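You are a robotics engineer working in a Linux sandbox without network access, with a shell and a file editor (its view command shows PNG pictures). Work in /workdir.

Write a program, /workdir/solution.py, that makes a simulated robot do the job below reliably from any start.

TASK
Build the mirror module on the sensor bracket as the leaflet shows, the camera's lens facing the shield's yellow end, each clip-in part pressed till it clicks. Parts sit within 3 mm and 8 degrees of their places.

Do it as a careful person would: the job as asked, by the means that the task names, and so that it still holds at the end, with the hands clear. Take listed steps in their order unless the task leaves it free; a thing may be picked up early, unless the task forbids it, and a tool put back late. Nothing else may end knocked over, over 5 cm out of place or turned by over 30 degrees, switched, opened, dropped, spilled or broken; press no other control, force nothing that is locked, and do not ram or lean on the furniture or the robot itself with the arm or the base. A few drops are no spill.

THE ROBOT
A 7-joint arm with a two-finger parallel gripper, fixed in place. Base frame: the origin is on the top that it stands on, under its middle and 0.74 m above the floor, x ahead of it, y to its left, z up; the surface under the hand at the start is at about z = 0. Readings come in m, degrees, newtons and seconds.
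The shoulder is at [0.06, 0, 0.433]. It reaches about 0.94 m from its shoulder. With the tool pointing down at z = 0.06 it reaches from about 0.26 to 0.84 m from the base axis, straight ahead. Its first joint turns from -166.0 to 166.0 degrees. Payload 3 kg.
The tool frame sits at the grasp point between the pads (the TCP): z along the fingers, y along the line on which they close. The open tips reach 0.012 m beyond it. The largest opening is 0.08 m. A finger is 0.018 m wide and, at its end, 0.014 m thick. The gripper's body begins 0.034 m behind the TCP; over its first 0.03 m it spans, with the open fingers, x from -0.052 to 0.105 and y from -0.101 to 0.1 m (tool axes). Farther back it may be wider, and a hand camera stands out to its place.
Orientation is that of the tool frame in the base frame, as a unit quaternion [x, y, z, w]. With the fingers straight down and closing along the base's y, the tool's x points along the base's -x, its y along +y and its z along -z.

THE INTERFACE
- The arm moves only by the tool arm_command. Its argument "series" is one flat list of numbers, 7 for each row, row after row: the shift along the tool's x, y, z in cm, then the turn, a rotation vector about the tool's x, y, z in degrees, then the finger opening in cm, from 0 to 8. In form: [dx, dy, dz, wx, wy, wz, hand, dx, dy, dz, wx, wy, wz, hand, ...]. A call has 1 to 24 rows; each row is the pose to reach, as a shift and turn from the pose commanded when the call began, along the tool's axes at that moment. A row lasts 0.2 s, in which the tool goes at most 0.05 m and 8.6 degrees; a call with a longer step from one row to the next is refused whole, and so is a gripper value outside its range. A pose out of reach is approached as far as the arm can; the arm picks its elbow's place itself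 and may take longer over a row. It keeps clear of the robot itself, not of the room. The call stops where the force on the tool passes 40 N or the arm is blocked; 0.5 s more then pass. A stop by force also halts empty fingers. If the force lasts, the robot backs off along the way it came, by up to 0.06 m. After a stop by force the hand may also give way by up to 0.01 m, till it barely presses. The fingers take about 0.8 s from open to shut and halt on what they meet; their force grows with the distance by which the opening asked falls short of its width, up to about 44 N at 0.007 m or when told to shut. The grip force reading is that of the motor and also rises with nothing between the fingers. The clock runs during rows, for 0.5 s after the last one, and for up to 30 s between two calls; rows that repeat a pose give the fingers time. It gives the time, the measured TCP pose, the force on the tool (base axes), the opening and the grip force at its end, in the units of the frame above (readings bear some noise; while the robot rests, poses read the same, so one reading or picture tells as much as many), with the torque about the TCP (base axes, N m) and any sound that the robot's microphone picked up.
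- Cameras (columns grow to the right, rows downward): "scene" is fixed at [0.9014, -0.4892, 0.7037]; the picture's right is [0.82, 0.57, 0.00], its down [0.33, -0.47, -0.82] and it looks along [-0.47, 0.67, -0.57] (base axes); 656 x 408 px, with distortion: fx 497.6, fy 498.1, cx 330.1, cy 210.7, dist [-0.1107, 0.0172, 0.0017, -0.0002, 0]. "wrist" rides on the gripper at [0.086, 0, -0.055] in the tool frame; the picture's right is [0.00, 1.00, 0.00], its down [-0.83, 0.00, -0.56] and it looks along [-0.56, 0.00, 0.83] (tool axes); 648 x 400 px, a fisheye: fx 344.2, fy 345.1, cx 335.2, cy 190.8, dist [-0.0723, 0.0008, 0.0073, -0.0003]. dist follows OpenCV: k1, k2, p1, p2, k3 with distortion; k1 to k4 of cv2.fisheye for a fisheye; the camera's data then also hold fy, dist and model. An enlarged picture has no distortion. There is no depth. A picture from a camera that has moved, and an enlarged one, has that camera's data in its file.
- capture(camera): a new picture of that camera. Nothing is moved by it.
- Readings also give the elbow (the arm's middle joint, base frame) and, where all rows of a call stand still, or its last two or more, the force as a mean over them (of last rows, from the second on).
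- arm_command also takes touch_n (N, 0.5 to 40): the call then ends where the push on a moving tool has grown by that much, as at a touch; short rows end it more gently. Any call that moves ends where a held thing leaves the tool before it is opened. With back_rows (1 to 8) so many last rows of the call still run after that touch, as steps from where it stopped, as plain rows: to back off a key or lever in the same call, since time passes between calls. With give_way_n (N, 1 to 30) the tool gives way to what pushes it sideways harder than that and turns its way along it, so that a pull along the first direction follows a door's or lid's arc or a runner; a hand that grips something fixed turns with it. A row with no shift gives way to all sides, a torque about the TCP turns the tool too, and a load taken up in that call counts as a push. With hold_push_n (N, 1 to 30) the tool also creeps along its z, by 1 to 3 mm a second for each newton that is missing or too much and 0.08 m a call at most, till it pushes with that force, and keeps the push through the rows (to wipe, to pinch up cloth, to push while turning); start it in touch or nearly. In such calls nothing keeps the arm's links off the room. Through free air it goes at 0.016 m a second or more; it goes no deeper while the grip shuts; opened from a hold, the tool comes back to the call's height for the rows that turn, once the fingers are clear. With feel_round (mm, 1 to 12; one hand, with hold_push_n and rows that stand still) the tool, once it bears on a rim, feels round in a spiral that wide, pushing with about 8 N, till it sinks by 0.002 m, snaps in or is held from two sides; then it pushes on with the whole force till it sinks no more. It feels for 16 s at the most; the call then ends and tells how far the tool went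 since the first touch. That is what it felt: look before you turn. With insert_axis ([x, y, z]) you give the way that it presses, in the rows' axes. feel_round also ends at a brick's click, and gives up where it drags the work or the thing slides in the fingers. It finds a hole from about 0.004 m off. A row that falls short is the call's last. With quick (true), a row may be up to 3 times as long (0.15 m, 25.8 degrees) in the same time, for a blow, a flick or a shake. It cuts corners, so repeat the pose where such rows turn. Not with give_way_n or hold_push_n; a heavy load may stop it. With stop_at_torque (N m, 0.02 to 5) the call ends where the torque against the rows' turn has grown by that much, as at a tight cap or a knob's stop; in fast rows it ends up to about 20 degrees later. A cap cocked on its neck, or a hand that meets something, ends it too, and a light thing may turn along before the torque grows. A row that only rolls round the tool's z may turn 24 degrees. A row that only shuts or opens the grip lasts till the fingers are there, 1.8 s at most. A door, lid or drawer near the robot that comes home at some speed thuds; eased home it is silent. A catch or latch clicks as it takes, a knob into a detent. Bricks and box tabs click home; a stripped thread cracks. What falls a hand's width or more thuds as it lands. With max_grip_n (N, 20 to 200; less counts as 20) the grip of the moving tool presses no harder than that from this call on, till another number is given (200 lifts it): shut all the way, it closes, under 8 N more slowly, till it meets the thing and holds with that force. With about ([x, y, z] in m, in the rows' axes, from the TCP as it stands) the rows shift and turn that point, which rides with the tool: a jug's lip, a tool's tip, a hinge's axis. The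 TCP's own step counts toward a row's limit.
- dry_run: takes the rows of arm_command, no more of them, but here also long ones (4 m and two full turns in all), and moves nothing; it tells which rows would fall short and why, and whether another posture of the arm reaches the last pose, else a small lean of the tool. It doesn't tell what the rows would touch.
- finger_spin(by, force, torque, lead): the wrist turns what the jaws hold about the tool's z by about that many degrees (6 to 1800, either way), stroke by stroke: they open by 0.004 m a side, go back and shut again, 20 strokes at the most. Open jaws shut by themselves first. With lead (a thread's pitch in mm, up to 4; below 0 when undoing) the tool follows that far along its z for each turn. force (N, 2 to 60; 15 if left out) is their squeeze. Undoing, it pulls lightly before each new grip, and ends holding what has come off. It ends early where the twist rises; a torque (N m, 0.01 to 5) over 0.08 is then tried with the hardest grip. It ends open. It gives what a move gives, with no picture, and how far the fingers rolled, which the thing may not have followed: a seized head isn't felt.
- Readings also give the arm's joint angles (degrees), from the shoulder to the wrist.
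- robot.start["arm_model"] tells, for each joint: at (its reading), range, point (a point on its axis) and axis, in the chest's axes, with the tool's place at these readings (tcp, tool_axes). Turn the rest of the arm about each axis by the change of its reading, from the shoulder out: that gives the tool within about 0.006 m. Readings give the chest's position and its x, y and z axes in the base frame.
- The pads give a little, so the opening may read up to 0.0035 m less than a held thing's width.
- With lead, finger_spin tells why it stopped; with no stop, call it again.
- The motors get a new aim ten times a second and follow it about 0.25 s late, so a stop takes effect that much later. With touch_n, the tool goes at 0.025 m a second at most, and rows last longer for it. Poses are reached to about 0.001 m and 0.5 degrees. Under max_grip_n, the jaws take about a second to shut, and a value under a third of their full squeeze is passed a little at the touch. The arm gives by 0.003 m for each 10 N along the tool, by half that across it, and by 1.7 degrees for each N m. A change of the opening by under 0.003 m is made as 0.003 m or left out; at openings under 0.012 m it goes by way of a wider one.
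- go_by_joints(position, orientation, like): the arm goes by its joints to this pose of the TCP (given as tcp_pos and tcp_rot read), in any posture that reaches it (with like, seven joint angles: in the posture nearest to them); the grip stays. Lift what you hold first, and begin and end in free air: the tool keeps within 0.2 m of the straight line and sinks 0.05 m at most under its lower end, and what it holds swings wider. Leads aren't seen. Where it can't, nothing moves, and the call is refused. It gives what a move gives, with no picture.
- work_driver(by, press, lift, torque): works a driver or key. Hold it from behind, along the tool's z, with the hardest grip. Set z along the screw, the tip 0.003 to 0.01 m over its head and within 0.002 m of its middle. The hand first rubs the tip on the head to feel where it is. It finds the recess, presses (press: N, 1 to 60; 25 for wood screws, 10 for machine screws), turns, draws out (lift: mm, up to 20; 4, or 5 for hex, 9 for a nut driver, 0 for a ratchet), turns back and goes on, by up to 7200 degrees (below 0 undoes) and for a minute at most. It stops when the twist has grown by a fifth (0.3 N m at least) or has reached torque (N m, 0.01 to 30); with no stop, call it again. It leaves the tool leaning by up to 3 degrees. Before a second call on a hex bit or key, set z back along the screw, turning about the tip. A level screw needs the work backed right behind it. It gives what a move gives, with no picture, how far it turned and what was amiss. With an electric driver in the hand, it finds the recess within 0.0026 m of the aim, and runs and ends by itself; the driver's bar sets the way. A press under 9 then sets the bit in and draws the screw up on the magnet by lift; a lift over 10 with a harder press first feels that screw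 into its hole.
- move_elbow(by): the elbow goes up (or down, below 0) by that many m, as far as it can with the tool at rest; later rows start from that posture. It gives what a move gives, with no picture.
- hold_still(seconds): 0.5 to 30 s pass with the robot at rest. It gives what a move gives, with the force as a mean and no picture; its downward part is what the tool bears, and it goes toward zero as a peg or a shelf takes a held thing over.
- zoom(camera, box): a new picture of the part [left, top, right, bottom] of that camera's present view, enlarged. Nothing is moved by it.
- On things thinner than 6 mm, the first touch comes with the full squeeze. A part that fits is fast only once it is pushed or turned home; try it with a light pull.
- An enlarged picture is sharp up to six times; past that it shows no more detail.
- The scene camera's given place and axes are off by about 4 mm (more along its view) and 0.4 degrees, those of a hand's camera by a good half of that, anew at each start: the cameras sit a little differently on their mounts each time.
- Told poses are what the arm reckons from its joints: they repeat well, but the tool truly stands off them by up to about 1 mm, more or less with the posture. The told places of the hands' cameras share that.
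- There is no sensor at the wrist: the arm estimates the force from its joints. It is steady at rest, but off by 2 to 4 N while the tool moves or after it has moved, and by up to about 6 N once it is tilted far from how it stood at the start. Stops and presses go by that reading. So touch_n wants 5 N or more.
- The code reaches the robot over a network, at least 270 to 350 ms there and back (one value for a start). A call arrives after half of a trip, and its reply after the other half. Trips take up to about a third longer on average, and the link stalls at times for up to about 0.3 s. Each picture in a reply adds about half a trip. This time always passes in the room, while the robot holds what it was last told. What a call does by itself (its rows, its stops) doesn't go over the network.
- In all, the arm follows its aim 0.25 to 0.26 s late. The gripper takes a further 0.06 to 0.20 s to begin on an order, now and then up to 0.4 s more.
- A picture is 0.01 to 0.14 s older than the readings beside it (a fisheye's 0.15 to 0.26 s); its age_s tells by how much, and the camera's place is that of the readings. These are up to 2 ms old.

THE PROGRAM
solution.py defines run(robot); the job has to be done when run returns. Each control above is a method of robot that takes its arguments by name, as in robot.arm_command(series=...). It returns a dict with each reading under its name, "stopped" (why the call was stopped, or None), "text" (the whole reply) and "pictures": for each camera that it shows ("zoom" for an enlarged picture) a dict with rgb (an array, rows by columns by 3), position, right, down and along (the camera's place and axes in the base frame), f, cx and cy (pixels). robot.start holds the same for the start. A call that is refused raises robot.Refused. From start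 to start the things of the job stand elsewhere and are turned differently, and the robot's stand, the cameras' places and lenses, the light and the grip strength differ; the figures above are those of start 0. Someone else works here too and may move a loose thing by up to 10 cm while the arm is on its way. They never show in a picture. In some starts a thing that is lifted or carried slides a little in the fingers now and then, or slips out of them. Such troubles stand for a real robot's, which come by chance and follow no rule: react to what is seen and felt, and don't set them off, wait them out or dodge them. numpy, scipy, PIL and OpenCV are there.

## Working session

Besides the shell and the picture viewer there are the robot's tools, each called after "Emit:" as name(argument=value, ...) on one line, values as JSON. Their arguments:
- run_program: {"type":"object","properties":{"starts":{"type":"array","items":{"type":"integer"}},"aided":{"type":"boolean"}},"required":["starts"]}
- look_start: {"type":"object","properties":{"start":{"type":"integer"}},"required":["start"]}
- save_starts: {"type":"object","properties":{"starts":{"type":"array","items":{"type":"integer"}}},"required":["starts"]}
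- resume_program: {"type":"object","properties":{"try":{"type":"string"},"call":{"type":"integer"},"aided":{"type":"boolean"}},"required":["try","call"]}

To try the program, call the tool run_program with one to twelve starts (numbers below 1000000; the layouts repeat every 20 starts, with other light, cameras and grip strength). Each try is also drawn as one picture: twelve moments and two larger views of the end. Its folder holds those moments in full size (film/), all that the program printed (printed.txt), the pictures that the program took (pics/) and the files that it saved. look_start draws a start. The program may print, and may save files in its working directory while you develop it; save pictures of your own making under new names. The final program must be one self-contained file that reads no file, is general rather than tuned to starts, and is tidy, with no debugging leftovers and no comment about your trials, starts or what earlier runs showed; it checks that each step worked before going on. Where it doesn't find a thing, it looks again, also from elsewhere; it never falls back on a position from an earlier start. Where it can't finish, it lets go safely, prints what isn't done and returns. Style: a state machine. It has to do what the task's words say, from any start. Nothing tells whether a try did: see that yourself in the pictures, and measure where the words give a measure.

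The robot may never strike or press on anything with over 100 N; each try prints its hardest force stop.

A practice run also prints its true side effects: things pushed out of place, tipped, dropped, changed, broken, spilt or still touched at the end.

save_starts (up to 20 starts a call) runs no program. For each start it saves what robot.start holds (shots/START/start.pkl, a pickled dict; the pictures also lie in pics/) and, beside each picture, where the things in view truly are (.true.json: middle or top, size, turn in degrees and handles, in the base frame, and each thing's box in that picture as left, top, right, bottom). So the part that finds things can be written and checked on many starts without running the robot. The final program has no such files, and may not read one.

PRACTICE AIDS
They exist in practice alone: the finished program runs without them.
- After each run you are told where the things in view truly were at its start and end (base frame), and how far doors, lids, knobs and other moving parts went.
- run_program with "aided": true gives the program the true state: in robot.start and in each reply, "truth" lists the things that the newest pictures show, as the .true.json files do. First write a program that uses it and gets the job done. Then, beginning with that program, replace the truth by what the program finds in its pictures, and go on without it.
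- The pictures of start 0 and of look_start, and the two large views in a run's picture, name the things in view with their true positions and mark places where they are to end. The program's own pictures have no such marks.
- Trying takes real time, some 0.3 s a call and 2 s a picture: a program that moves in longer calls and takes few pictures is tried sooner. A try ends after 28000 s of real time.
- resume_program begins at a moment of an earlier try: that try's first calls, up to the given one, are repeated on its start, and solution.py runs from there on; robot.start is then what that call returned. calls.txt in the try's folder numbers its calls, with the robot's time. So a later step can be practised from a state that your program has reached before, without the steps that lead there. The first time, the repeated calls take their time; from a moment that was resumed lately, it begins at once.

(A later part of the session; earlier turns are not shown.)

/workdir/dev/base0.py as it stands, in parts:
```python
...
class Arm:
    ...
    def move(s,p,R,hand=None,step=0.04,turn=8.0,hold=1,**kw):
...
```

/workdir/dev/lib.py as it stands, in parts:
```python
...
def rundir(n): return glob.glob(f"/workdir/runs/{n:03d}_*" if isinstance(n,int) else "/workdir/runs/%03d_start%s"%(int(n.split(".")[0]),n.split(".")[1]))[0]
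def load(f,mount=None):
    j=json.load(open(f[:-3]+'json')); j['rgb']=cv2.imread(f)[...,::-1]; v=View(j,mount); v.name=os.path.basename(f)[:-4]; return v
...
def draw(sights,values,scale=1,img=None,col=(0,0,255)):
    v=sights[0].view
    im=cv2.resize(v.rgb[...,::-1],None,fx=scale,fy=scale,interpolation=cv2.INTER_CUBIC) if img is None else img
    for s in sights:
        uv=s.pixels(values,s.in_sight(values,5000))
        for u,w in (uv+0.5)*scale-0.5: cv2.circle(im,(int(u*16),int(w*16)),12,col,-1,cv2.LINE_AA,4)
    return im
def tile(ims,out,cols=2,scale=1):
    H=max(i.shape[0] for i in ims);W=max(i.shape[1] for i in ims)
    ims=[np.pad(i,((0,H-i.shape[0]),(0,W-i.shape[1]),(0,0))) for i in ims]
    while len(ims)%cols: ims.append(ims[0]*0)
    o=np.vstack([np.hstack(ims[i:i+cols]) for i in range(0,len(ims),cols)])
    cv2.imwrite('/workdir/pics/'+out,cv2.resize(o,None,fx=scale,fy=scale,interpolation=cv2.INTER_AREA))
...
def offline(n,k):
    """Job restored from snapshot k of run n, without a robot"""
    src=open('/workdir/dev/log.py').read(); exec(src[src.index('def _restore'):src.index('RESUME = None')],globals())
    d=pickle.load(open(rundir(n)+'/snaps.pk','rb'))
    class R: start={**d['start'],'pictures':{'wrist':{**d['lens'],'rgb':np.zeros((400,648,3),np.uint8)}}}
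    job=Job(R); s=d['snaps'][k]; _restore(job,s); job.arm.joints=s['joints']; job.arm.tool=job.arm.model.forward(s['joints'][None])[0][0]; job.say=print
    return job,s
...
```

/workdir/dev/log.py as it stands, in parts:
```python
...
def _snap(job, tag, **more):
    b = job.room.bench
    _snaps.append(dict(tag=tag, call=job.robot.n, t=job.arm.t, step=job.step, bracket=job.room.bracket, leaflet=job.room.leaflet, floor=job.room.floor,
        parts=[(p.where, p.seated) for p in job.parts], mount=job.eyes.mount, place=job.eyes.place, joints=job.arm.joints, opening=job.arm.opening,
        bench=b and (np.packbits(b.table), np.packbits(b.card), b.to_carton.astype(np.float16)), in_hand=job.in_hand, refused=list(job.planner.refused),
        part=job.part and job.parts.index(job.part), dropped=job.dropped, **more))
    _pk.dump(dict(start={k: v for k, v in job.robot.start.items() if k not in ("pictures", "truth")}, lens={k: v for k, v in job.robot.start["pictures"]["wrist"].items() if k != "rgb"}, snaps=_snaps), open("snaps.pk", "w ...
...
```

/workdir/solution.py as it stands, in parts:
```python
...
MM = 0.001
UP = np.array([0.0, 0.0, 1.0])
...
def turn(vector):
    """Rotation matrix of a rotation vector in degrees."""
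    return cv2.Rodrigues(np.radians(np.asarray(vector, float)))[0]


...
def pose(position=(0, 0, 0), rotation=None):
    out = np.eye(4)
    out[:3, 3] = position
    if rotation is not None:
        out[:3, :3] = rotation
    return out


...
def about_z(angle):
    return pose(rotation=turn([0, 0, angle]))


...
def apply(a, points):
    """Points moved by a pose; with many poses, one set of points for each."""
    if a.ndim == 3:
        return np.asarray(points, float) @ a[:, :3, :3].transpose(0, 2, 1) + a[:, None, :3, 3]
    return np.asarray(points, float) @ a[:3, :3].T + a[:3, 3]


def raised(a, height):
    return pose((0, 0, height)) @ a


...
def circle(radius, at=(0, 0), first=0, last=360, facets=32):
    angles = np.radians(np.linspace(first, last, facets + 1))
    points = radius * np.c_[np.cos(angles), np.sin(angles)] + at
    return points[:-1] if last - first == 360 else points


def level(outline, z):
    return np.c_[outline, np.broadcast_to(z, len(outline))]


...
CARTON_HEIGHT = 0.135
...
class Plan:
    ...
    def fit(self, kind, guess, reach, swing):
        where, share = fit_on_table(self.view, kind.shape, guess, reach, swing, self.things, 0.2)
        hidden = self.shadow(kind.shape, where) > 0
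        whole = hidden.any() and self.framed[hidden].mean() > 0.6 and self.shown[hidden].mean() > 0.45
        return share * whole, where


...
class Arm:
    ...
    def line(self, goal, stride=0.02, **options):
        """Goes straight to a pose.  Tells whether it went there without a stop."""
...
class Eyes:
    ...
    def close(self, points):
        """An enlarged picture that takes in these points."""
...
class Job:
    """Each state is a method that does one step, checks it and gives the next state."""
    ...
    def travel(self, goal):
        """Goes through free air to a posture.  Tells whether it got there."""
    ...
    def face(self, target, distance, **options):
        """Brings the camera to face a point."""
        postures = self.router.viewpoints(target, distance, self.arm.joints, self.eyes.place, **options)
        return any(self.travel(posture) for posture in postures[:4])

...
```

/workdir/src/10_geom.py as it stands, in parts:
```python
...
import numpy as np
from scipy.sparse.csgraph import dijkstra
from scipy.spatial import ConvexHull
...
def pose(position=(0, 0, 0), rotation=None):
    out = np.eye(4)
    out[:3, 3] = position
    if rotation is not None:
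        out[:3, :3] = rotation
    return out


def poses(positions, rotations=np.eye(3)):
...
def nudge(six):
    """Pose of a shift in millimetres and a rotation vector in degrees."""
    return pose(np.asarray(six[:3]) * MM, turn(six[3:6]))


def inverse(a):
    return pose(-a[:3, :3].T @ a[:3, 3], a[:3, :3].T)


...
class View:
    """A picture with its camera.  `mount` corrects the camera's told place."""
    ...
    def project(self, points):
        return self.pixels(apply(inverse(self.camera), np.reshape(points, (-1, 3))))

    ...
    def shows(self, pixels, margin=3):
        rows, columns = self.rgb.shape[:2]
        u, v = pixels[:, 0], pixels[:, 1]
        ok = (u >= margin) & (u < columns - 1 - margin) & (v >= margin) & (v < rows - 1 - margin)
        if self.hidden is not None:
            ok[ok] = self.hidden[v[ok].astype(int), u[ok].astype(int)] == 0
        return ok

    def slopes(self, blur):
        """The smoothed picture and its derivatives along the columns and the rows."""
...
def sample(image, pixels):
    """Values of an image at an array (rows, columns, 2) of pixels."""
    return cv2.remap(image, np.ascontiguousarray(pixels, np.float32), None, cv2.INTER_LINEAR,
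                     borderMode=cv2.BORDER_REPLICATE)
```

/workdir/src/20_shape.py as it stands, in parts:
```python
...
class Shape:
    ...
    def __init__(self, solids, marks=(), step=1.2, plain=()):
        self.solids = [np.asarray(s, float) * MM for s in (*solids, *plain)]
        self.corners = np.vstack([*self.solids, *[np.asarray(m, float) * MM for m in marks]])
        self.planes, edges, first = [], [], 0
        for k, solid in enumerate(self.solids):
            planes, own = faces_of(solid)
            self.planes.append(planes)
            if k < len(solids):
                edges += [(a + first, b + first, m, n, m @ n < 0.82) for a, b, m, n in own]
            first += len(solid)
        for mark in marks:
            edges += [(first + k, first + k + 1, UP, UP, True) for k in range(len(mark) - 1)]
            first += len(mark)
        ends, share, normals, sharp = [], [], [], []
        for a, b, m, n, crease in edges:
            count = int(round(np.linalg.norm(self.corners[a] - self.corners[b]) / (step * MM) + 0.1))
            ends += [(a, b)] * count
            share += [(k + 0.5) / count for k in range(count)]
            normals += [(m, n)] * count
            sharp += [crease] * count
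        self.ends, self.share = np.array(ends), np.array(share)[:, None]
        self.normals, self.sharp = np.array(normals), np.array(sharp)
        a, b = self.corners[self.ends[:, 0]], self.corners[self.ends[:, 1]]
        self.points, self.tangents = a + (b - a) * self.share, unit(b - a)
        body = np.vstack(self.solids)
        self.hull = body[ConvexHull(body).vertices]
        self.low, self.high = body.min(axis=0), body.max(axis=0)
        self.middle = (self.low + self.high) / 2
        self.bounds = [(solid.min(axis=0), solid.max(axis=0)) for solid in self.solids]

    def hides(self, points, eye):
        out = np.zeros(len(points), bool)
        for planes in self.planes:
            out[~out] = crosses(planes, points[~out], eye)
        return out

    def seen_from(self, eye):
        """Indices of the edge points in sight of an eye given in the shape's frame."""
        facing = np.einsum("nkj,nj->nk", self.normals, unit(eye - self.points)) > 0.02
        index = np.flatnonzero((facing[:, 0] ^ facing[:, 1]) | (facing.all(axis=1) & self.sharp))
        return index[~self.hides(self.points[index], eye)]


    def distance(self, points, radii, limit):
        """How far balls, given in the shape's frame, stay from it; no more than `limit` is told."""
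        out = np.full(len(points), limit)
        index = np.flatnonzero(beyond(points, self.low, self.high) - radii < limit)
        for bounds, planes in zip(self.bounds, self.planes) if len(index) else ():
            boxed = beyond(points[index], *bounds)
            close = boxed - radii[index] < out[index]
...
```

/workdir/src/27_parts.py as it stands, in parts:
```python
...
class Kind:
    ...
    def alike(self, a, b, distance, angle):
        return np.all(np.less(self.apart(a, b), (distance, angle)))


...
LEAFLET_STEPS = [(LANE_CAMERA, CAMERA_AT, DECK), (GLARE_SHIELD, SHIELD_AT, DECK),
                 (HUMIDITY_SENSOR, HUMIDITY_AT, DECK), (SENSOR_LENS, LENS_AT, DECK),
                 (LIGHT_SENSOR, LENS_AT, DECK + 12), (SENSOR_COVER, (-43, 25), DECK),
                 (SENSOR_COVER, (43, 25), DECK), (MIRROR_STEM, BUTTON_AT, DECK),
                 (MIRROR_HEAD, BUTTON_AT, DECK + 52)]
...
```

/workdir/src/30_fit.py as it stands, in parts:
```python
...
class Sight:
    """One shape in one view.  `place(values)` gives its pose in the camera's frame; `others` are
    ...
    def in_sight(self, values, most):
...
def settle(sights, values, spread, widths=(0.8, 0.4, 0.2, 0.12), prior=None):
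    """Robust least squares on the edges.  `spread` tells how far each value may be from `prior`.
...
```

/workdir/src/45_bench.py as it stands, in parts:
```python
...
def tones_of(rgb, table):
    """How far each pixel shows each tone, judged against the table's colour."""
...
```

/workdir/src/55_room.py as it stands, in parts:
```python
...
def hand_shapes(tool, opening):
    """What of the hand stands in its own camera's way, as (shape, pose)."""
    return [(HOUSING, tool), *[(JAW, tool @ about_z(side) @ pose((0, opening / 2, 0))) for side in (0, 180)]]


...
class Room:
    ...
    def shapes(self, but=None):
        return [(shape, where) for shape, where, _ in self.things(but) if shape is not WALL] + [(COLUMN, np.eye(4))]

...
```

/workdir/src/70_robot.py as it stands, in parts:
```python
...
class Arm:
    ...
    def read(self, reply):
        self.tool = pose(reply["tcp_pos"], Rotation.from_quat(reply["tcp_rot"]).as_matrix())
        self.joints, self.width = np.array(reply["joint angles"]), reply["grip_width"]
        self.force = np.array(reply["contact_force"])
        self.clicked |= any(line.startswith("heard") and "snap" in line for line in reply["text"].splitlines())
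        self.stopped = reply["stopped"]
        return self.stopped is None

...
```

View /workdir/pics/v.png

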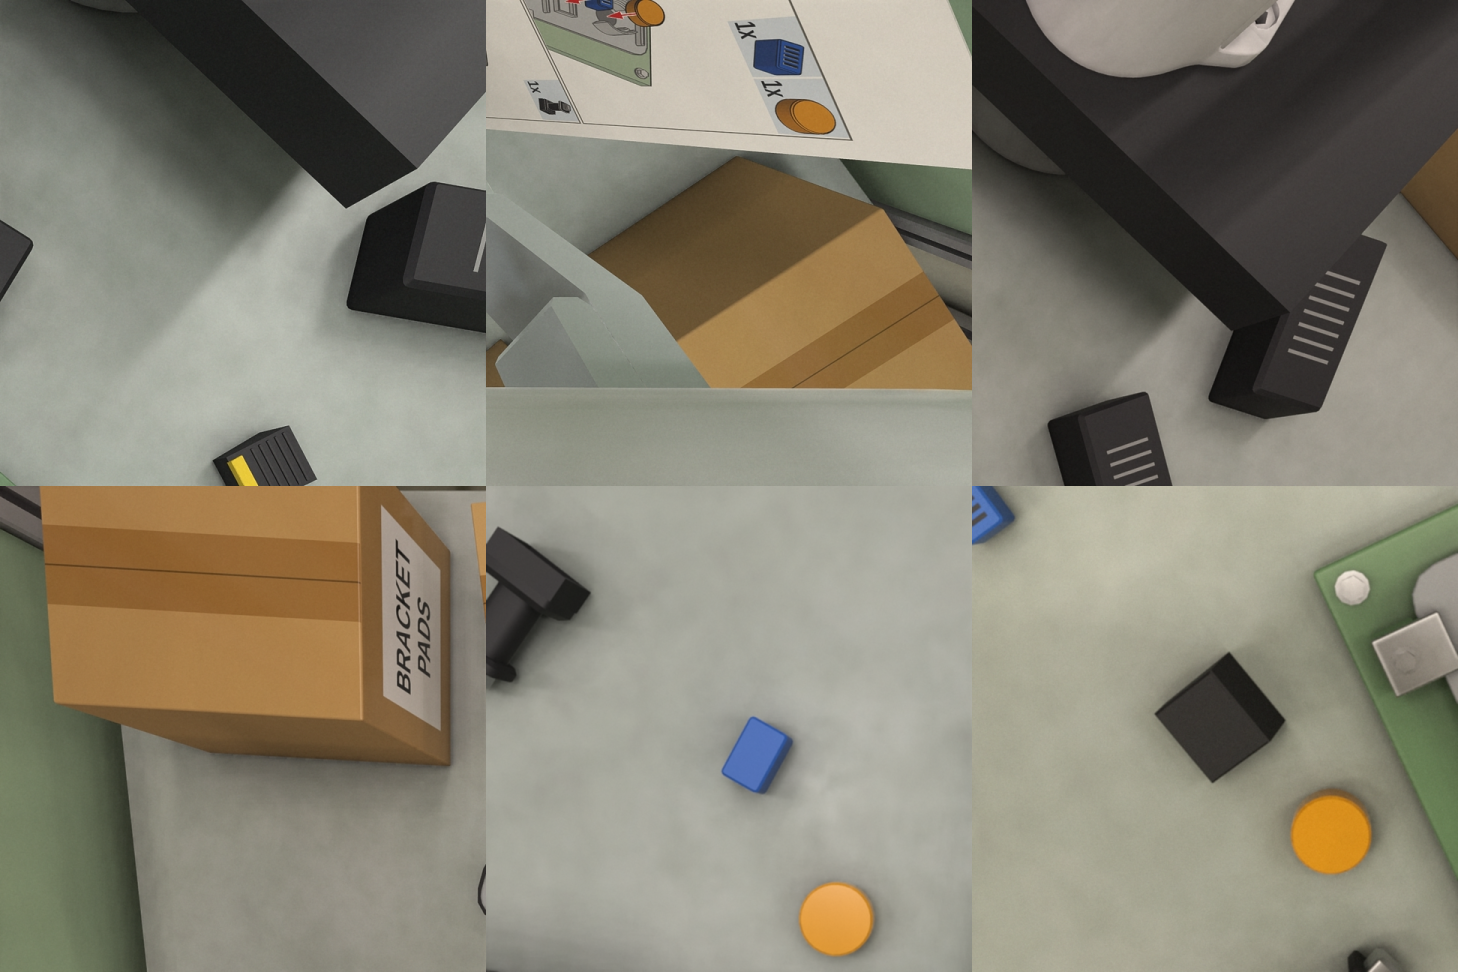

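```bash
cd /workdir
cat > dev/x3.py <<'P'

# experiment: let each part fall over the bracket, take three views, go on with the next kind
_rng = np.random.default_rng()
SPOTS = {0: (-50, 60), 1: (45, -55), 2: (40, 40), 3: (-45, -60), 4: (-20, 0), 5: (60, 0), 6: None, 7: (0, -20), 8: (0, 0)}
def _carry(self):
    arm = self.arm
    self.travel(self.move.put.joints)
    spot = apply(self.room.bracket, np.r_[np.array(SPOTS[self.step] or (0, 40)) + _rng.uniform(-12, 12, 2), 0] * MM)
    z = 0.105 + 0.04 * (self.step > 4)
    way = turn([0, 0, _rng.uniform(0, 360)])[:, 0]
    arm.line(raised(arm.tool, max(z - arm.tool[2, 3], 0) + 0.01))
    tilt = about_z(_rng.uniform(-25, 25))[:3, :3]
    start = pose(spot - 0.04 * way + z * UP, tilt @ arm.tool[:3, :3] @ turn([0, _rng.uniform(-15, 15), 0]))
    arm.line(start)
    arm.opening = 0.08
    arm.line(pose(0.08 * way) @ start, 0.02)
    self.in_hand = None
    self.room.floor = CARTON_HEIGHT
    middle = self.room.bracket[:3, 3]
    bearing = np.degrees(np.arctan2(middle[1], middle[0]))
    data = []
    self.robot.watch = self.part.kind.name
    for side in (0, 120, 240):
        if self.face(middle, 0.3, headings=bearing + 40 + side + np.arange(-30, 31, 10), slant=30):
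            view = self.eyes.close(level(circle(0.14, middle[:2], facets=12), 0.02))
            data.append((dict(rgb=view.rgb, position=view.told[:3, 3], right=view.told[:3, 0], down=view.told[:3, 1], along=view.told[:3, 2], f=view.focal[0], cx=view.middle[0], cy=view.middle[1]), arm.tool, arm.width))
    _snap(self, "hunt")
    _pk.dump(dict(snap=len(_snaps) - 1, views=data), open(f"hunt{self.step}.pk", "wb"))
    self.room.floor = 1.5 * MM
    self.part.seated, self.part.where = True, pose((0, 0, -1))
    self.step += 1 + (self.step == 5)
    return self.choose
Job.carry = _carry
P
cat src/*.py dev/log.py dev/x3.py > solution.py; python3 -m py_compile solution.py
```

```text
(no output)
```

Emit:
run_program(starts=[3,8], aided=true)

```text
start 3: the program ran to its end; ended at 441 s after 221 calls; force stops 2, the hardest at 40 N; side effects: none; picture: runs/017_start3/film.png
truly, at the start (base frame, m): sensor lens middle [0.598, 0.223, 0.006], turned -17.0 degrees; glare shield middle [0.276, 0.294, 0.011], turned -80.0 degrees; lane camera middle [0.274, 0.172, 0.011], turned -18.0 degrees; light sensor middle [0.375, 0.092, 0.008], turned -28.0 degrees; humidity sensor middle [0.871, 0.112, 0.009], turned -113.0 degrees; sensor cover middle [0.187, 0.254, 0.018], turned 7.0 degrees; sensor cover middle [0.127, 0.416, 0.018], turned 168.0 degrees; mirror stem middle [0.557, 0.052, 0.012], turned -68.0 degrees; mirror head middle [0.723, 0.356, 0.013], turned -172.0 degrees
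truly, at the end (base frame, m): sensor lens middle [0.401, 0.203, 0.028], turned 50.0 degrees; glare shield middle [0.527, 0.237, 0.024], turned 90.0 degrees; lane camera middle [0.276, 0.34, 0.011], turned 9.0 degrees; light sensor middle [0.396, 0.27, 0.035], turned -70.0 degrees; humidity sensor middle [0.64, 0.453, 0.009], turned -150.0 degrees; sensor cover middle [0.187, 0.254, 0.018], turned 7.0 degrees; sensor cover middle [0.445, 0.137, 0.035], turned 180.0 degrees; mirror stem middle [0.453, 0.243, 0.04], turned 97.0 degrees; mirror head middle [0.483, 0.277, 0.048], turned -4.0 degrees; leaflet middle [0.461, 0.564, 0.133], turned 7.0 degrees
step 9

start 8: the program ran to its end; ended at 386 s after 193 calls; force stops 0; side effects: none; picture: runs/017_start8/film.png
truly, at the start (base frame, m): sensor lens middle [0.638, 0.242, 0.006], turned -117.0 degrees; glare shield middle [0.302, 0.094, 0.011], turned 6.0 degrees; lane camera middle [0.471, 0.121, 0.011], turned 126.0 degrees; light sensor middle [0.593, 0.399, 0.008], turned -37.0 degrees; humidity sensor middle [0.633, 0.179, 0.009], turned -6.0 degrees; sensor cover middle [0.207, 0.195, 0.018], turned 0.0 degrees; sensor cover middle [0.215, 0.379, 0.018], turned -119.0 degrees; mirror stem middle [0.746, 0.143, 0.012], turned -86.0 degrees; mirror head middle [0.763, 0.298, 0.013], turned -88.0 degrees
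truly, at the end (base frame, m): sensor lens middle [0.371, 0.095, 0.006], turned -36.0 degrees; glare shield middle [0.575, 0.278, 0.006], turned 126.0 degrees; lane camera middle [0.406, 0.285, 0.041], turned -38.0 degrees; light sensor middle [0.45, 0.293, 0.03], turned -92.0 degrees; humidity sensor middle [0.443, 0.327, 0.031], turned 26.0 degrees; sensor cover middle [0.207, 0.195, 0.018], turned 0.0 degrees; sensor cover middle [0.413, 0.128, 0.023], turned 73.0 degrees; mirror stem middle [0.577, 0.131, 0.012], turned -66.0 degrees; mirror head middle [0.296, 0.161, 0.013], turned -70.0 degrees; leaflet middle [0.433, 0.589, 0.133], turned -11.0 degrees
step 9
```

```bash
cd /workdir; ls runs/017_start3 | head -30 | tr '\n' ' '; grep -h TRUE runs/017_start*/log.txt | uniq; cat > dev/t20.py <<'P'
exec(open('/workdir/dev/lib.py').read())
ims=[]
for n in ('17.3','17.8'):
    for k in (0,1,2,3,4,5,7,8):
        d=pickle.load(open(rundir(n)+f'/hunt{k}.pk','rb')); ims.append(d['views'][0][0]['rgb'][...,::-1])
tile(ims,'v.png',4,0.6)
P
python3 dev/t20.py
```

```text
calls.txt film film.png hunt0.pk hunt1.pk hunt2.pk hunt3.pk hunt4.pk hunt5.pk hunt7.pk hunt8.pk log.txt pics printed.txt snaps.pk solution.py       TRUE lane camera [0.261, 0.317, 0.011] yaw 11.0 tilt 0 z [0.0, 0.022]
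      TRUE glare shield [0.481, 0.224, 0.032] yaw 88.0 tilt 159 z [0.013, 0.05]
      TRUE humidity sensor [0.64, 0.453, 0.009] yaw -150.0 tilt 90 z [0.0, 0.018]
      TRUE sensor lens [0.412, 0.196, 0.028] yaw 69.0 tilt 0 z [0.022, 0.034]
      TRUE light sensor [0.406, 0.288, 0.037] yaw -61.0 tilt 0 z [0.029, 0.045]
      TRUE sensor cover [0.187, 0.254, 0.018] yaw 7.0 tilt 0 z [0.0, 0.036]
      TRUE sensor cover [0.445, 0.15, 0.037] yaw 180.0 tilt 162 z [-0.001, 0.074]
      TRUE mirror stem [0.451, 0.257, 0.039] yaw 86.0 tilt 89 z [0.022, 0.056]
      TRUE mirror head [0.483, 0.277, 0.048] yaw -4.0 tilt 30 z [0.011, 0.084]
      TRUE lane camera [0.405, 0.284, 0.041] yaw -36.0 tilt 19 z [0.022, 0.06]
      TRUE glare shield [0.483, 0.263, 0.045] yaw -90.0 tilt 89 z [0.022, 0.067]
      TRUE humidity sensor [0.443, 0.318, 0.031] yaw 2.0 tilt 0 z [0.022, 0.039]
      TRUE sensor lens [0.379, 0.111, 0.006] yaw -36.0 tilt 0 z [0.0, 0.012]
      TRUE light sensor [0.45, 0.293, 0.03] yaw -92.0 tilt 0 z [0.022, 0.038]
      TRUE sensor cover [0.207, 0.195, 0.018] yaw 0.0 tilt 0 z [0.0, 0.036]
      TRUE sensor cover [0.409, 0.223, 0.055] yaw -22.0 tilt 162 z [0.016, 0.094]
      TRUE mirror stem [0.577, 0.131, 0.012] yaw -66.0 tilt 93 z [-0.002, 0.026]
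      TRUE mirror head [0.296, 0.161, 0.013] yaw -70.0 tilt 0 z [0.0, 0.026]
```

View /workdir/pics/v.png

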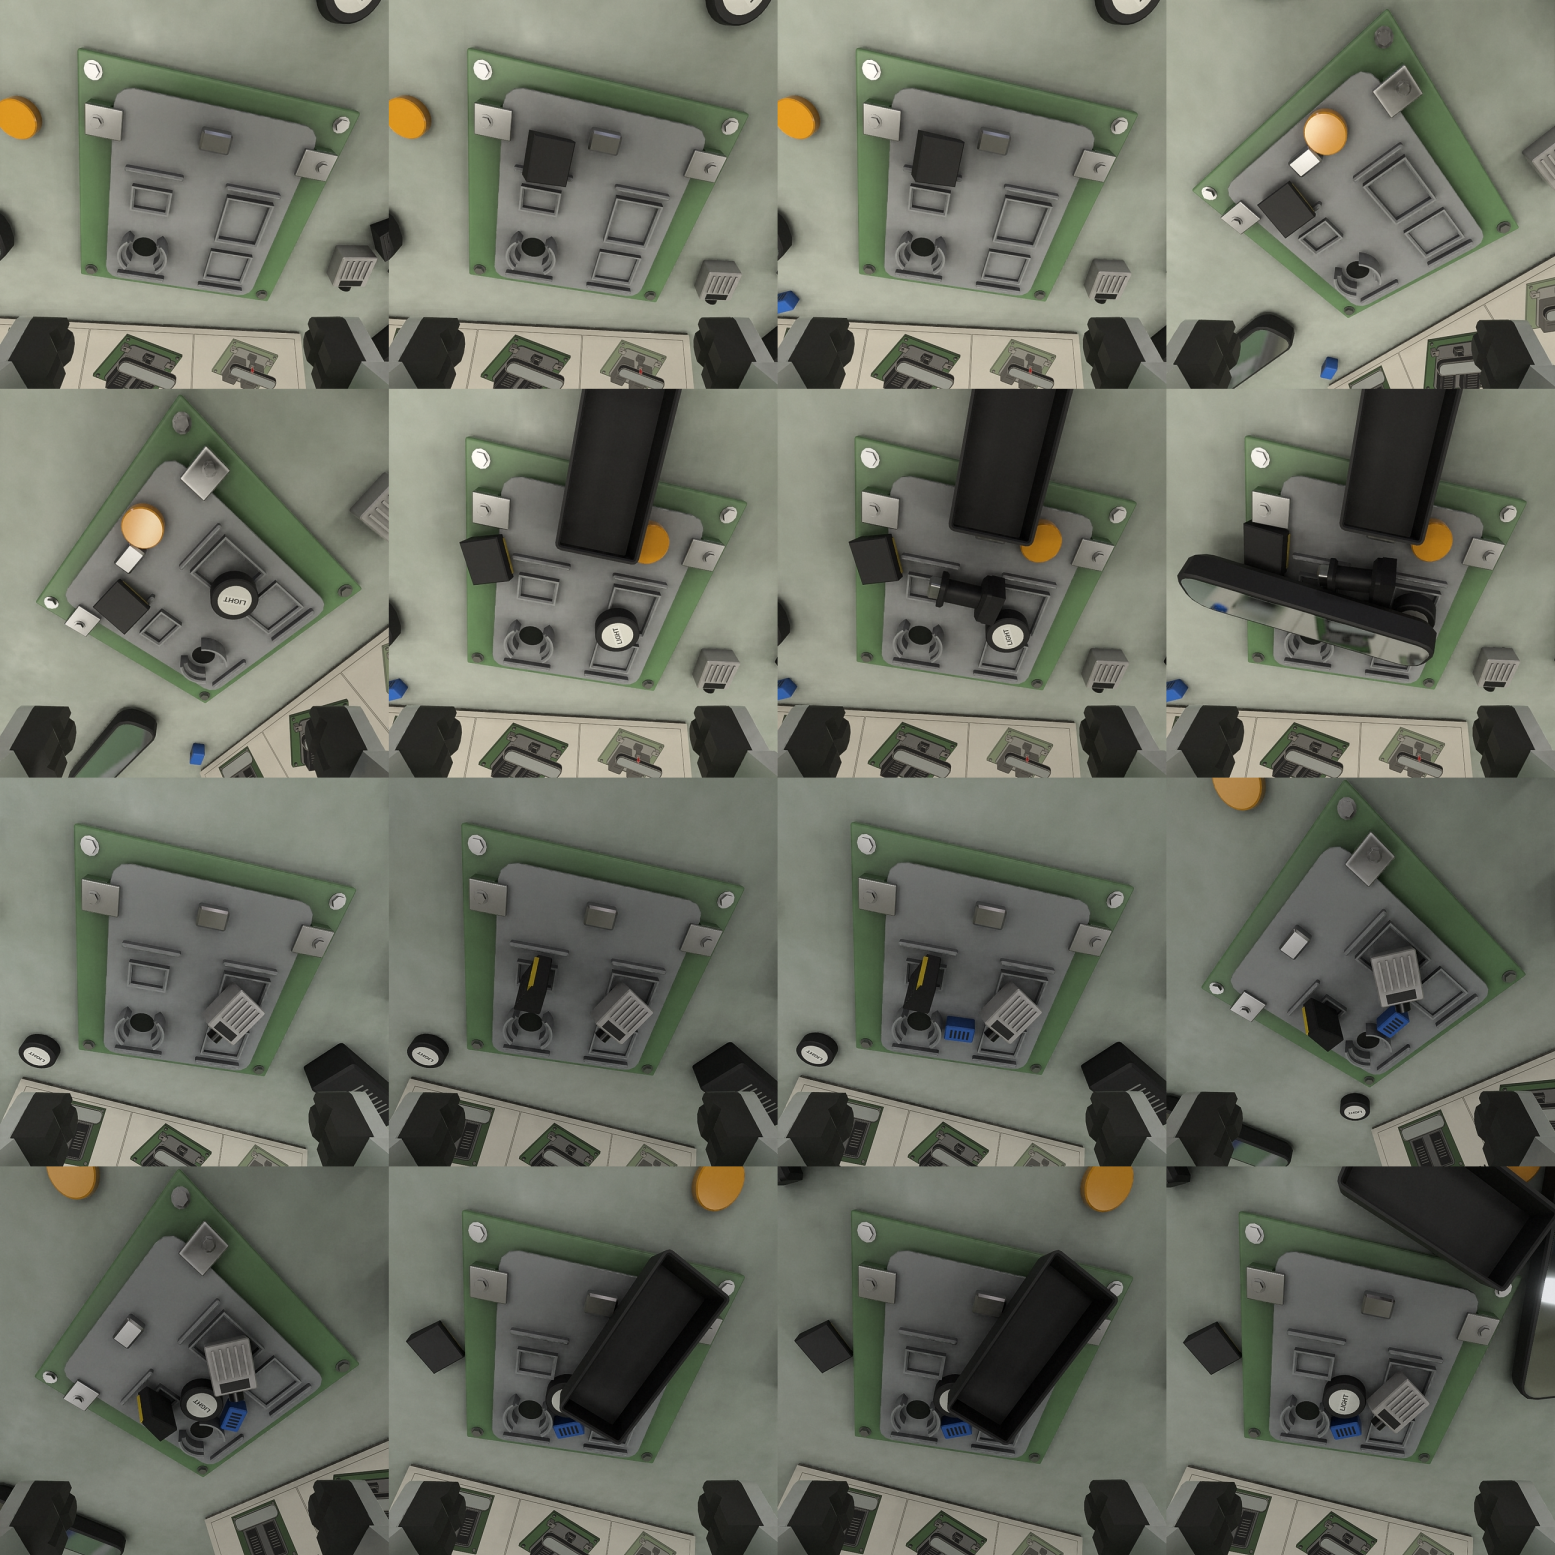

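```bash
cd /workdir; python3 - <<'P'
s=open('src/20_shape.py').read()
s=s.replace('''        return index[~self.hides(self.points[index], eye)]


    def distance''','''        return index[~self.hides(self.points[index], eye)]

    def outline_from(self, eye):
        """Indices of the edge points with nothing of the shape before or behind them."""
        facing = np.einsum("nkj,nj->nk", self.normals, eye - self.points) > 0
        index = np.flatnonzero(facing[:, 0] ^ facing[:, 1])
        return index[~self.hides(self.points[index], eye) & ~self.hides(self.points[index], 2 * self.middle - eye)]

    def distance''')
s=s.replace("        return out\n\ndef rounded","        return out\n\ndef rounded")
s=s.replace("        self.middle = (self.low + self.high) / 2\n","        self.middle = (self.low + self.high) / 2\n        self.size = np.linalg.norm(self.hull - self.middle, axis=1).max()\n")
open('src/20_shape.py','w').write(s)
s=open('src/10_geom.py').read()
s=s.replace("from scipy.sparse.csgraph","from scipy.sparse import csr_matrix\nfrom scipy.sparse.csgraph")
open('src/10_geom.py','w').write(s)
P
cat > src/47_hunt.py <<'P'


# ------------------------------------------------------------------- finding a part that has fallen

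BINS, STROKES = 8, 48       # directions into which edges are sorted; points of an outline
WINDOW = 12                 # an outline lies within so many cells of its middle


def globe(half_turns):
    """Directions, twelve degrees apart, on so many half turns of a sphere (none: on a meridian)."""
    found = []
    for polar in np.radians(np.arange(0, 181, 12)):
        count = max(round(15 * half_turns * np.sin(polar)), 1)
        found += [(np.sin(polar) * np.cos(way), np.sin(polar) * np.sin(way), np.cos(polar))
                  for way in np.arange(count) * np.pi * half_turns / count]
    return np.array(found)


def bin_of(directions):
    return np.rint(np.arctan2(directions[..., 1], directions[..., 0]) * BINS / np.pi).astype(int) % BINS


class Traces:
    """What a picture shows that the known things, (shape, pose), don't account for."""

    def __init__(self, view, things, tone):
        self.view, self.things = view, things
        smooth, du, dv = view.slopes(0.9)
        channel = np.argmax(du**2 + dv**2, axis=2)[..., None]
        du, dv = (np.take_along_axis(slope, channel, 2)[..., 0] * 1e4 / (smooth.mean(axis=2) + 40) for slope in (du, dv))
        edges = cv2.Canny(du.astype(np.int16), dv.astype(np.int16), 130, 260, L2gradient=True) > 0
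        ways = bin_of(np.stack([-dv, du], axis=-1))
        known = np.zeros((BINS, *edges.shape), np.uint8)
        for k, (shape, where) in enumerate(things):
            local = inverse(view.camera) @ where
            index = Sight(view, shape, lambda _: local, things[:k] + things[k + 1:]).in_sight(None, 9999)
            ends = [view.pixels(apply(local, shape.points[index] + side * shape.tangents[index])) for side in (-MM, MM)]
            for a, b, way in zip(*np.rint(ends).astype(int), bin_of(ends[1] - ends[0])):
                cv2.line(known[way], a, b, 1, 3)
        near = [[(way + turn_) % BINS for turn_ in (-1, 0, 1)] for way in range(BINS)]
        fresh = np.array([edges & (ways == way) & ~known[near[way]].any(axis=0) for way in range(BINS)])
        self.edges = fresh.any(axis=0).astype(np.float32)
        self.distances = [cv2.distanceTransform(np.uint8(~fresh[near[way]].any(axis=0)), cv2.DIST_L2, 3) for way in range(BINS)]
        self.tone = tones_of(smooth, np.percentile(smooth[::4, ::4], 70, axis=(0, 1)))[tone]

    def scale(self, point):
        """Pixels to a metre at a point."""
        return self.view.focal[0] / apply(inverse(self.view.camera), point)[2]

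    def promise(self, spots, size):
        """How much the picture looks like a part of this size at each spot."""
        blur = 0.55 * size * self.scale(spots.mean(axis=0))
        edges, tone = (cv2.GaussianBlur(image, (0, 0), blur * share) for image, share in ((self.edges, 1), (self.tone, 0.5)))
        pixels = self.view.project(spots)
        shown = self.view.shows(pixels)
        u, v = (pixels * shown[:, None]).astype(int).T
        return np.where(shown, np.minimum(edges * blur, 0.6)[v, u] * (0.1 + tone[v, u]), 0.05)

    def matches(self, outlines, rotations, spots, cell):
        """For each spot and each rotation, the share of the part's outline that has edges near it."""
        middle = spots.mean(axis=0)
        origin, stride = self.view.project(middle)[0], cell * self.scale(middle)
        points, tangents = outlines(rotations, self.view.camera[:3, 3] - middle)
        at = self.view.project(middle + points)
        ways = bin_of(self.view.project(middle + points + MM * tangents) - at)
        u, v = (np.clip(np.rint((at - origin) / stride), -WINDOW, WINDOW).astype(int) + WINDOW).T
        side = 2 * WINDOW + 1
        templates = csr_matrix((np.full(len(at), 1 / STROKES, np.float32), (ways * side + v) * side + u,
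                                np.arange(0, len(at) + 1, STROKES)), (len(rotations), BINS * side**2))
        shifts, which = np.unique(np.rint((self.view.project(spots) - origin) / stride), axis=0, return_inverse=True)
        window = np.stack(np.meshgrid(*[np.arange(-WINDOW, WINDOW + 1)] * 2), axis=-1).reshape(-1, 1, 2)
        pixels = origin + stride * (window + shifts)
        apart = np.vstack([sample(distance, pixels) for distance in self.distances]) / stride
        return np.ascontiguousarray((templates @ np.exp(-apart**2 / np.float32(1.3))).T)[which.ravel()]


def outlines_of(shape):
    """A function that gives points and tangents of the shape's outline, for rotations and a way to the eye."""
    ways = globe(2)
    table = [shape.outline_from(shape.middle + way) for way in ways]
    table = np.array([index[np.linspace(0, len(index) - 1, STROKES).astype(int)] for index in table])

    def outlines(rotations, to_eye):
        index = table[np.argmax(to_eye @ rotations @ ways.T, axis=1)]
        return [vectors[index] @ rotations.transpose(0, 2, 1) for vectors in (shape.points - shape.middle, shape.tangents)]
    return outlines


def fit_anyhow(traces, shape, start, reach):
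    """Fit of a part that may be off by `reach` mm and a few degrees in every way."""
    middle = pose(apply(start, shape.middle))

    def sight(trace, outline):
        back, eye = inverse(trace.view.camera) @ middle, apply(inverse(start), trace.view.camera[:3, 3])
        keep = np.isin(np.arange(len(shape.points)), shape.outline_from(eye)) if outline else None
        return Sight(trace.view, shape, lambda v: back @ nudge(v) @ inverse(middle) @ start, trace.things * (not outline), keep)

    spread = (reach, reach, reach, 8, 8, 8)
    values = settle([sight(trace, True) for trace in traces], np.zeros(6), spread, reach * np.array([0.7, 0.4, 0.2]))[0]
    sights = [sight(trace, False) for trace in traces]
    values, share = settle(sights, values, spread, (0.6, 0.3, 0.2), prior=values)
    count = sum(len(one.in_sight(values, 9999)) for one in sights)
    return Fit(middle @ nudge(values) @ inverse(middle) @ start, share, (share - 0.3) * count)


Fit = namedtuple("Fit", "where share evidence")


def hunt(traces, kind, middle, radius, things):
    """The best fit of a part that lies within `radius` of a point, in any way, on whatever is there."""
    shape, cell = kind.shape, kind.shape.size / 8
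    across, up = np.arange(-radius, radius, cell), np.arange(np.min(shape.high - shape.low) / 2 - cell, 0.11, cell)
    spots = middle * [1, 1, 0] + np.stack(np.meshgrid(across, across, up), axis=-1).reshape(-1, 3)
    room = spots[:, 2].copy()
    for other, where in things:
        room = np.minimum(room, other.distance(apply(inverse(where), spots), 0 * room, shape.size))
    spots = spots[(room > 0) & (room < shape.size)]
    promise = np.prod([trace.promise(spots, shape.size) for trace in traces], axis=0)
    tilts = [Rotation.align_vectors([UP], [way])[0].as_matrix() for way in globe(0 if kind.round else 2 / len(kind.turns))]
    rotations = np.array([turn([0, 0, yaw]) @ tilt for tilt in tilts for yaw in range(0, 360, 12)])
    lowest = np.min(rotations[:, 2] @ (shape.hull - shape.middle).T, axis=1)
    outlines, best = outlines_of(shape), Fit(None, 0, 0)
    for _ in range(6):
        near = np.abs(spots - spots[np.argmax(promise)]).max(axis=1) < 6.5 * cell
        promise[near] = 0
        scores = sum(trace.matches(outlines, rotations, spots[near], cell) for trace in traces)
        scores[spots[near, 2:] + lowest < -1.5 * cell] = 0
        at, scores = spots[near][np.argmax(scores, axis=0)], scores.max(axis=0)
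        tried = []
        for k in np.argsort(-scores)[:300]:
            guess = pose(at[k], rotations[k]) @ pose(-shape.middle)
            if len(tried) < 12 and scores[k] > 0.8 * scores.max() and not any(kind.alike(guess, other, 3 * cell, 20) for other in tried):
                tried.append(guess)
        fits = [fit_anyhow(traces, shape, guess, cell / MM) for guess in tried]
        if VERBOSE: print("   ", (spots[near].mean(axis=0) * 1000).round(), f"{scores.max() / len(traces):.2f}", " ".join(f"{f.share:.2f}/{f.evidence:.0f}" for f in fits))  #dbg
        best = max(best, *fits, key=lambda fit: fit.evidence)
        if best.share > 0.6:
            break
    return best
VERBOSE = False  #dbg
P
cat > dev/t21.py <<'P'
exec(open('/workdir/dev/lib.py').read())
import time
VERBOSE=True
ims=[]
cases=sys.argv[1:]
for c in cases:
    n,k=c.rsplit('.',1); k=int(k)
    d=pickle.load(open(rundir(n)+f'/hunt{k}.pk','rb')); job,s=offline(n,d['snap']); kind=LEAFLET_STEPS[k][0]
    things=[(sh,w) for sh,w in job.room.shapes() if w[2,3]>-0.5]
    t=time.time()
    T=[Traces(View(p,job.eyes.mount),things+hand_shapes(tool,w),kind.tone) for p,tool,w in d['views']]
    t1=time.time(); fit=hunt(T,kind,job.room.bracket[:3,3],0.15,things)
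    print(c,kind.name,f'{t1-t:.1f}+{time.time()-t1:.1f}s share {fit.share:.2f} ev {fit.evidence:.0f}',fit.where is not None and (apply(fit.where,kind.shape.middle),round(np.degrees(np.arccos(fit.where[2,2])))))
    if fit.where is None: continue
    for tr in T:
        v=tr.view; loc=inverse(v.camera)@fit.where
        im=v.rgb[...,::-1].copy(); im[tr.edges>0]=(im[tr.edges>0]*0.5+[0,127,0]).astype(np.uint8)
        im=draw([Sight(v,kind.shape,lambda _:loc,tr.things)],None,2,img=cv2.resize(im,None,fx=2,fy=2))
        u=v.project(apply(fit.where,kind.shape.middle))[0]*2; h=int(kind.shape.size*tr.scale(fit.where[:3,3])*2*1.5)
        ims.append(cv2.resize(cv2.getRectSubPix(im,(2*h,2*h),tuple(map(float,u))),(250,250),interpolation=cv2.INTER_AREA))
tile(ims,'v.png',6)
P
OMP_NUM_THREADS=1 python3 dev/t21.py 17.3.1 17.3.3 17.3.4 17.3.5 17.3.7 17.3.8 17.8.0 17.8.1 17.8.2 17.8.4 17.8.5
```

```text
Traceback (most recent call last):
  File "/workdir/dev/t21.py", line 12, in <module>
    t1=time.time(); fit=hunt(T,kind,job.room.bracket[:3,3],0.15,things)
                        ~~~~^^^^^^^^^^^^^^^^^^^^^^^^^^^^^^^^^^^^^^^^^^^
  File "/workdir/src/47_hunt.py", line 122, in hunt
    outlines, best = outlines_of(shape), Fit(None, 0, 0)
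                     ~~~~~~~~~~~^^^^^^^
  File "/workdir/src/47_hunt.py", line 81, in outlines_of
    table = np.array([index[np.linspace(0, len(index) - 1, STROKES).astype(int)] for index in table])
                      ~~~~~^^^^^^^^^^^^^^^^^^^^^^^^^^^^^^^^^^^^^^^^^^^^^^^^^^^^^
IndexError: index 0 is out of bounds for axis 0 with size 0
```

```bash
cd /workdir; python3 - <<'P'
s=open('src/20_shape.py').read()
s=s.replace('''        return index[~self.hides(self.points[index], eye) & ~self.hides(self.points[index], 2 * self.middle - eye)]''','''        return index[~self.hides(2 * self.points[index] - eye, eye)]''')
open('src/20_shape.py','w').write(s)
P
OMP_NUM_THREADS=1 python3 dev/t21.py 17.3.1 17.3.3 17.3.4 17.3.5 17.3.7 17.3.8 17.8.0 17.8.1 17.8.2 17.8.4 17.8.5
```

```text
    [481. 224.  30.] 0.81 0.15/-313 0.77/324 0.15/-328 0.19/-226 0.12/-371 0.77/322 0.28/-13 0.37/49 0.15/-332 0.77/325 0.31/9 0.50/138
17.3.1 glare shield 0.4+2.0s share 0.77 ev 325 (array([0.482, 0.225, 0.031]), 159)
    [410. 205.  28.] 0.82 0.75/445 0.75/450 0.74/437 0.39/78 0.75/448 0.46/145 0.73/427 0.39/89 0.70/386 0.74/441 0.44/127 0.42/119
17.3.3 sensor lens 0.3+1.9s share 0.75 ev 450 (array([0.413, 0.197, 0.028]), 180)
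    [484. 224.  29.] 0.65 0.26/-44 0.29/-11 0.23/-89 0.23/-84 0.30/1 0.28/-24 0.20/-105 0.31/10 0.26/-52 0.21/-88 0.21/-114 0.26/-49
    [486. 221.  18.] 0.64 0.24/-38 0.20/-69 0.23/-88 0.29/-6 0.29/-13 0.27/-24 0.25/-59 0.25/-40 0.26/-53 0.20/-115 0.27/-29 0.31/13
    [478. 233.  39.] 0.68 0.26/-36 0.23/-94 0.25/-54 0.21/-112 0.25/-45 0.20/-96 0.24/-82 0.22/-81 0.28/-20 0.26/-40 0.28/-15 0.20/-106
    [399. 284.  18.] 0.80 0.34/36 0.29/-16 0.31/10 0.38/74 0.35/53 0.32/27 0.34/38 0.31/8 0.27/-27 0.27/-23 0.26/-31 0.33/23
    [465. 226.  30.] 0.67 0.27/-30 0.22/-87 0.23/-64 0.23/-89 0.25/-38 0.23/-87 0.31/11 0.27/-25 0.20/-112 0.25/-57 0.20/-136 0.24/-53
    [483. 324.  25.] 0.72 0.19/-24 0.23/-48 0.21/-91 0.19/-66 0.23/-19 0.29/-6 0.24/-53 0.31/3 0.18/-101 0.24/-54 0.21/-93 0.24/-26
17.3.4 light sensor 0.3+6.2s share 0.38 ev 74 (array([0.408, 0.29 , 0.027]), 146)
    [443. 172.  49.] 0.84 0.32/38 0.94/510 0.52/206 0.24/-106 0.24/-53 0.23/-92 0.30/-7 0.28/-34 0.24/-108 0.16/-237 0.26/-66 0.43/108
17.3.5 sensor cover 0.3+1.5s share 0.94 ev 510 (array([0.446, 0.151, 0.037]), 162)
    [443. 167.  34.] 0.64 0.11/-312 0.15/-189 0.14/-240 0.12/-297 0.13/-269 0.11/-289 0.11/-279 0.14/-249 0.12/-265 0.18/-169 0.13/-281 0.16/-231
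    [439. 143.  24.] 0.56 0.16/-191 0.15/-254 0.15/-225 0.07/-369 0.08/-345 0.19/-164 0.10/-269 0.11/-261 0.20/-148 0.11/-312 0.18/-180 0.12/-279
    [457. 162.  23.] 0.63 0.13/-238 0.14/-220 0.11/-285 0.15/-233 0.13/-230 0.11/-262 0.11/-194 0.09/-319 0.09/-323 0.12/-240 0.14/-184 0.10/-242
    [439. 196.  41.] 0.69 0.13/-255 0.10/-313 0.15/-173 0.16/-126 0.10/-267 0.12/-281 0.12/-265 0.12/-192 0.15/-219 0.11/-299 0.15/-155 0.13/-280
    [434. 260.  38.] 0.85 0.63/525 0.36/89 0.64/526 0.32/30 0.19/-178 0.20/-147 0.64/526 0.16/-167 0.22/-112 0.23/-102 0.63/525 0.22/-127
17.3.7 mirror stem 0.2+6.3s share 0.64 ev 526 (array([0.451, 0.258, 0.039]), 89)
    [449. 172.  60.] 0.89 0.24/-55 0.09/-321 0.17/-239 0.22/-112 0.11/-297 0.09/-341 0.13/-113 0.12/-238 0.14/-226 0.14/-309 0.11/-174 0.17/-210
    [436. 232.  60.] 0.92 0.17/-242 0.18/-172 0.32/39 0.20/-118 0.16/-301 0.12/-232 0.11/-222 0.14/-302 0.31/31 0.09/-249 0.16/-135 0.19/-205
    [516. 258.  53.] 0.92 0.26/-58 0.18/-201 0.15/-309 0.15/-214 0.15/-315 0.23/-173 0.12/-262 0.11/-206 0.19/-132 0.17/-244 0.17/-229 0.29/-18
    [436. 325.  53.] 0.92 0.24/-112 0.23/-85 0.38/187 0.39/110 0.20/-165 0.23/-102 0.26/-99 0.20/-178 0.39/107 0.17/-195 0.17/-163 0.17/-300
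    [357. 285.  66.] 0.87 0.13/-282 0.10/-221 0.08/-298 0.08/-216 0.10/-271 0.14/-189 0.15/-291 0.10/-251 0.11/-277 0.09/-231 0.09/-226 0.09/-275
    [516. 232.  66.] 0.91 0.14/-280 0.16/-169 0.13/-404 0.17/-299 0.17/-210 0.18/-169 0.16/-168 0.12/-370 0.14/-222 0.14/-229 0.13/-180 0.14/-329
17.3.8 mirror head 0.2+7.8s share 0.38 ev 187 (array([0.483, 0.28 , 0.05 ]), 39)
    [405. 256.  31.] 0.85 0.21/-159 0.27/-29 0.24/-125 0.35/60 0.37/91 0.71/443 0.31/15 0.35/123 0.33/31 0.37/75 0.30/-4 0.40/134
17.8.0 lane camera 0.3+2.0s share 0.71 ev 443 (array([0.4  , 0.278, 0.038]), 162)
    [480. 269.  41.] 0.79 0.55/398 0.29/-16 0.30/5 0.21/-123 0.21/-142 0.55/395 0.15/-230 0.33/29 0.19/-136 0.25/-46 0.24/-58 0.25/-80
    [480. 269.  28.] 0.76 0.21/-145 0.29/-16 0.30/4 0.36/72 0.55/397 0.21/-144 0.25/-46 0.14/-136 0.20/-123 0.35/86 0.28/-22 0.17/-168
    [477. 325.  22.] 0.82 0.12/-310 0.20/-41 0.13/-302 0.11/-303 0.19/-16 0.14/-266 0.13/-311 0.14/-262 0.29/-3 0.12/-268 0.13/-235 0.30/-1
    [486. 314.  39.] 0.81 0.11/-321 0.21/-32 0.12/-280 0.11/-329 0.14/-108 0.24/-10 0.15/-256 0.12/-310 0.11/-304 0.11/-215 0.23/-23 0.12/-312
    [480. 245.  31.] 0.78 0.29/-16 0.21/-158 0.30/-2 0.55/397 0.27/-34 0.21/-125 0.31/7 0.37/83 0.27/-32 0.25/-51 0.55/397 0.25/-57
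    [483. 246.  43.] 0.76 0.22/-145 0.55/398 0.30/-0 0.31/8 0.27/-34 0.21/-121 0.37/80 0.31/6 0.31/14 0.30/-2 0.29/-8 0.20/-132
17.8.1 glare shield 0.3+9.0s share 0.55 ev 398 (array([0.484, 0.263, 0.044]), 89)
    [439. 317.  27.] 0.86 0.77/394 0.82/681 0.58/223 0.45/173 0.46/180 0.58/222 0.76/388 0.57/216 0.45/168 0.36/79 0.45/189 0.77/395
17.8.2 humidity sensor 0.3+1.8s share 0.82 ev 681 (array([0.442, 0.317, 0.03 ]), 0)
    [483. 267.  33.] 0.67 0.23/-77 0.25/-57 0.22/-77 0.28/-24 0.22/-79 0.23/-74 0.19/-99 0.24/-71 0.21/-95 0.23/-87 0.31/12 0.23/-67
    [465. 267.  37.] 0.68 0.24/-63 0.23/-73 0.22/-89 0.21/-112 0.30/-1 0.26/-42 0.26/-41 0.22/-87 0.22/-91 0.23/-90 0.20/-129 0.22/-92
    [483. 267.  19.] 0.63 0.24/-60 0.20/-90 0.21/-112 0.17/-128 0.20/-94 0.21/-54 0.19/-99 0.22/-67 0.19/-104 0.21/-82 0.23/-43 0.12/-213
    [464. 272.  26.] 0.78 0.28/-17 0.27/-35 0.25/-46 0.23/-87 0.23/-82 0.29/-12 0.25/-52 0.28/-15 0.27/-31 0.27/-22 0.24/-67 0.26/-42
    [480. 248.  27.] 0.64 0.25/-47 0.23/-75 0.26/-35 0.23/-85 0.23/-77 0.19/-99 0.25/-54 0.18/-120 0.22/-78 0.19/-124 0.22/-74 0.24/-62
    [487. 320.  33.] 0.69 0.19/-74 0.23/-31 0.19/-98 0.18/-74 0.25/-33 0.28/-20 0.33/14 0.24/-33 0.27/-23 0.28/-6 0.29/-9 0.13/-44
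17.8.4 light sensor 0.3+5.6s share 0.33 ev 14 (array([0.487, 0.322, 0.027]), 124)
    [406. 223.  58.] 0.94 0.24/-136 0.44/137 0.57/297 0.26/-34 0.25/-87 0.22/-117 0.24/-157 0.17/-318 0.19/-156 0.87/628 0.18/-283 0.17/-333
17.8.5 sensor cover 0.3+1.6s share 0.87 ev 628 (array([0.409, 0.222, 0.055]), 162)
```

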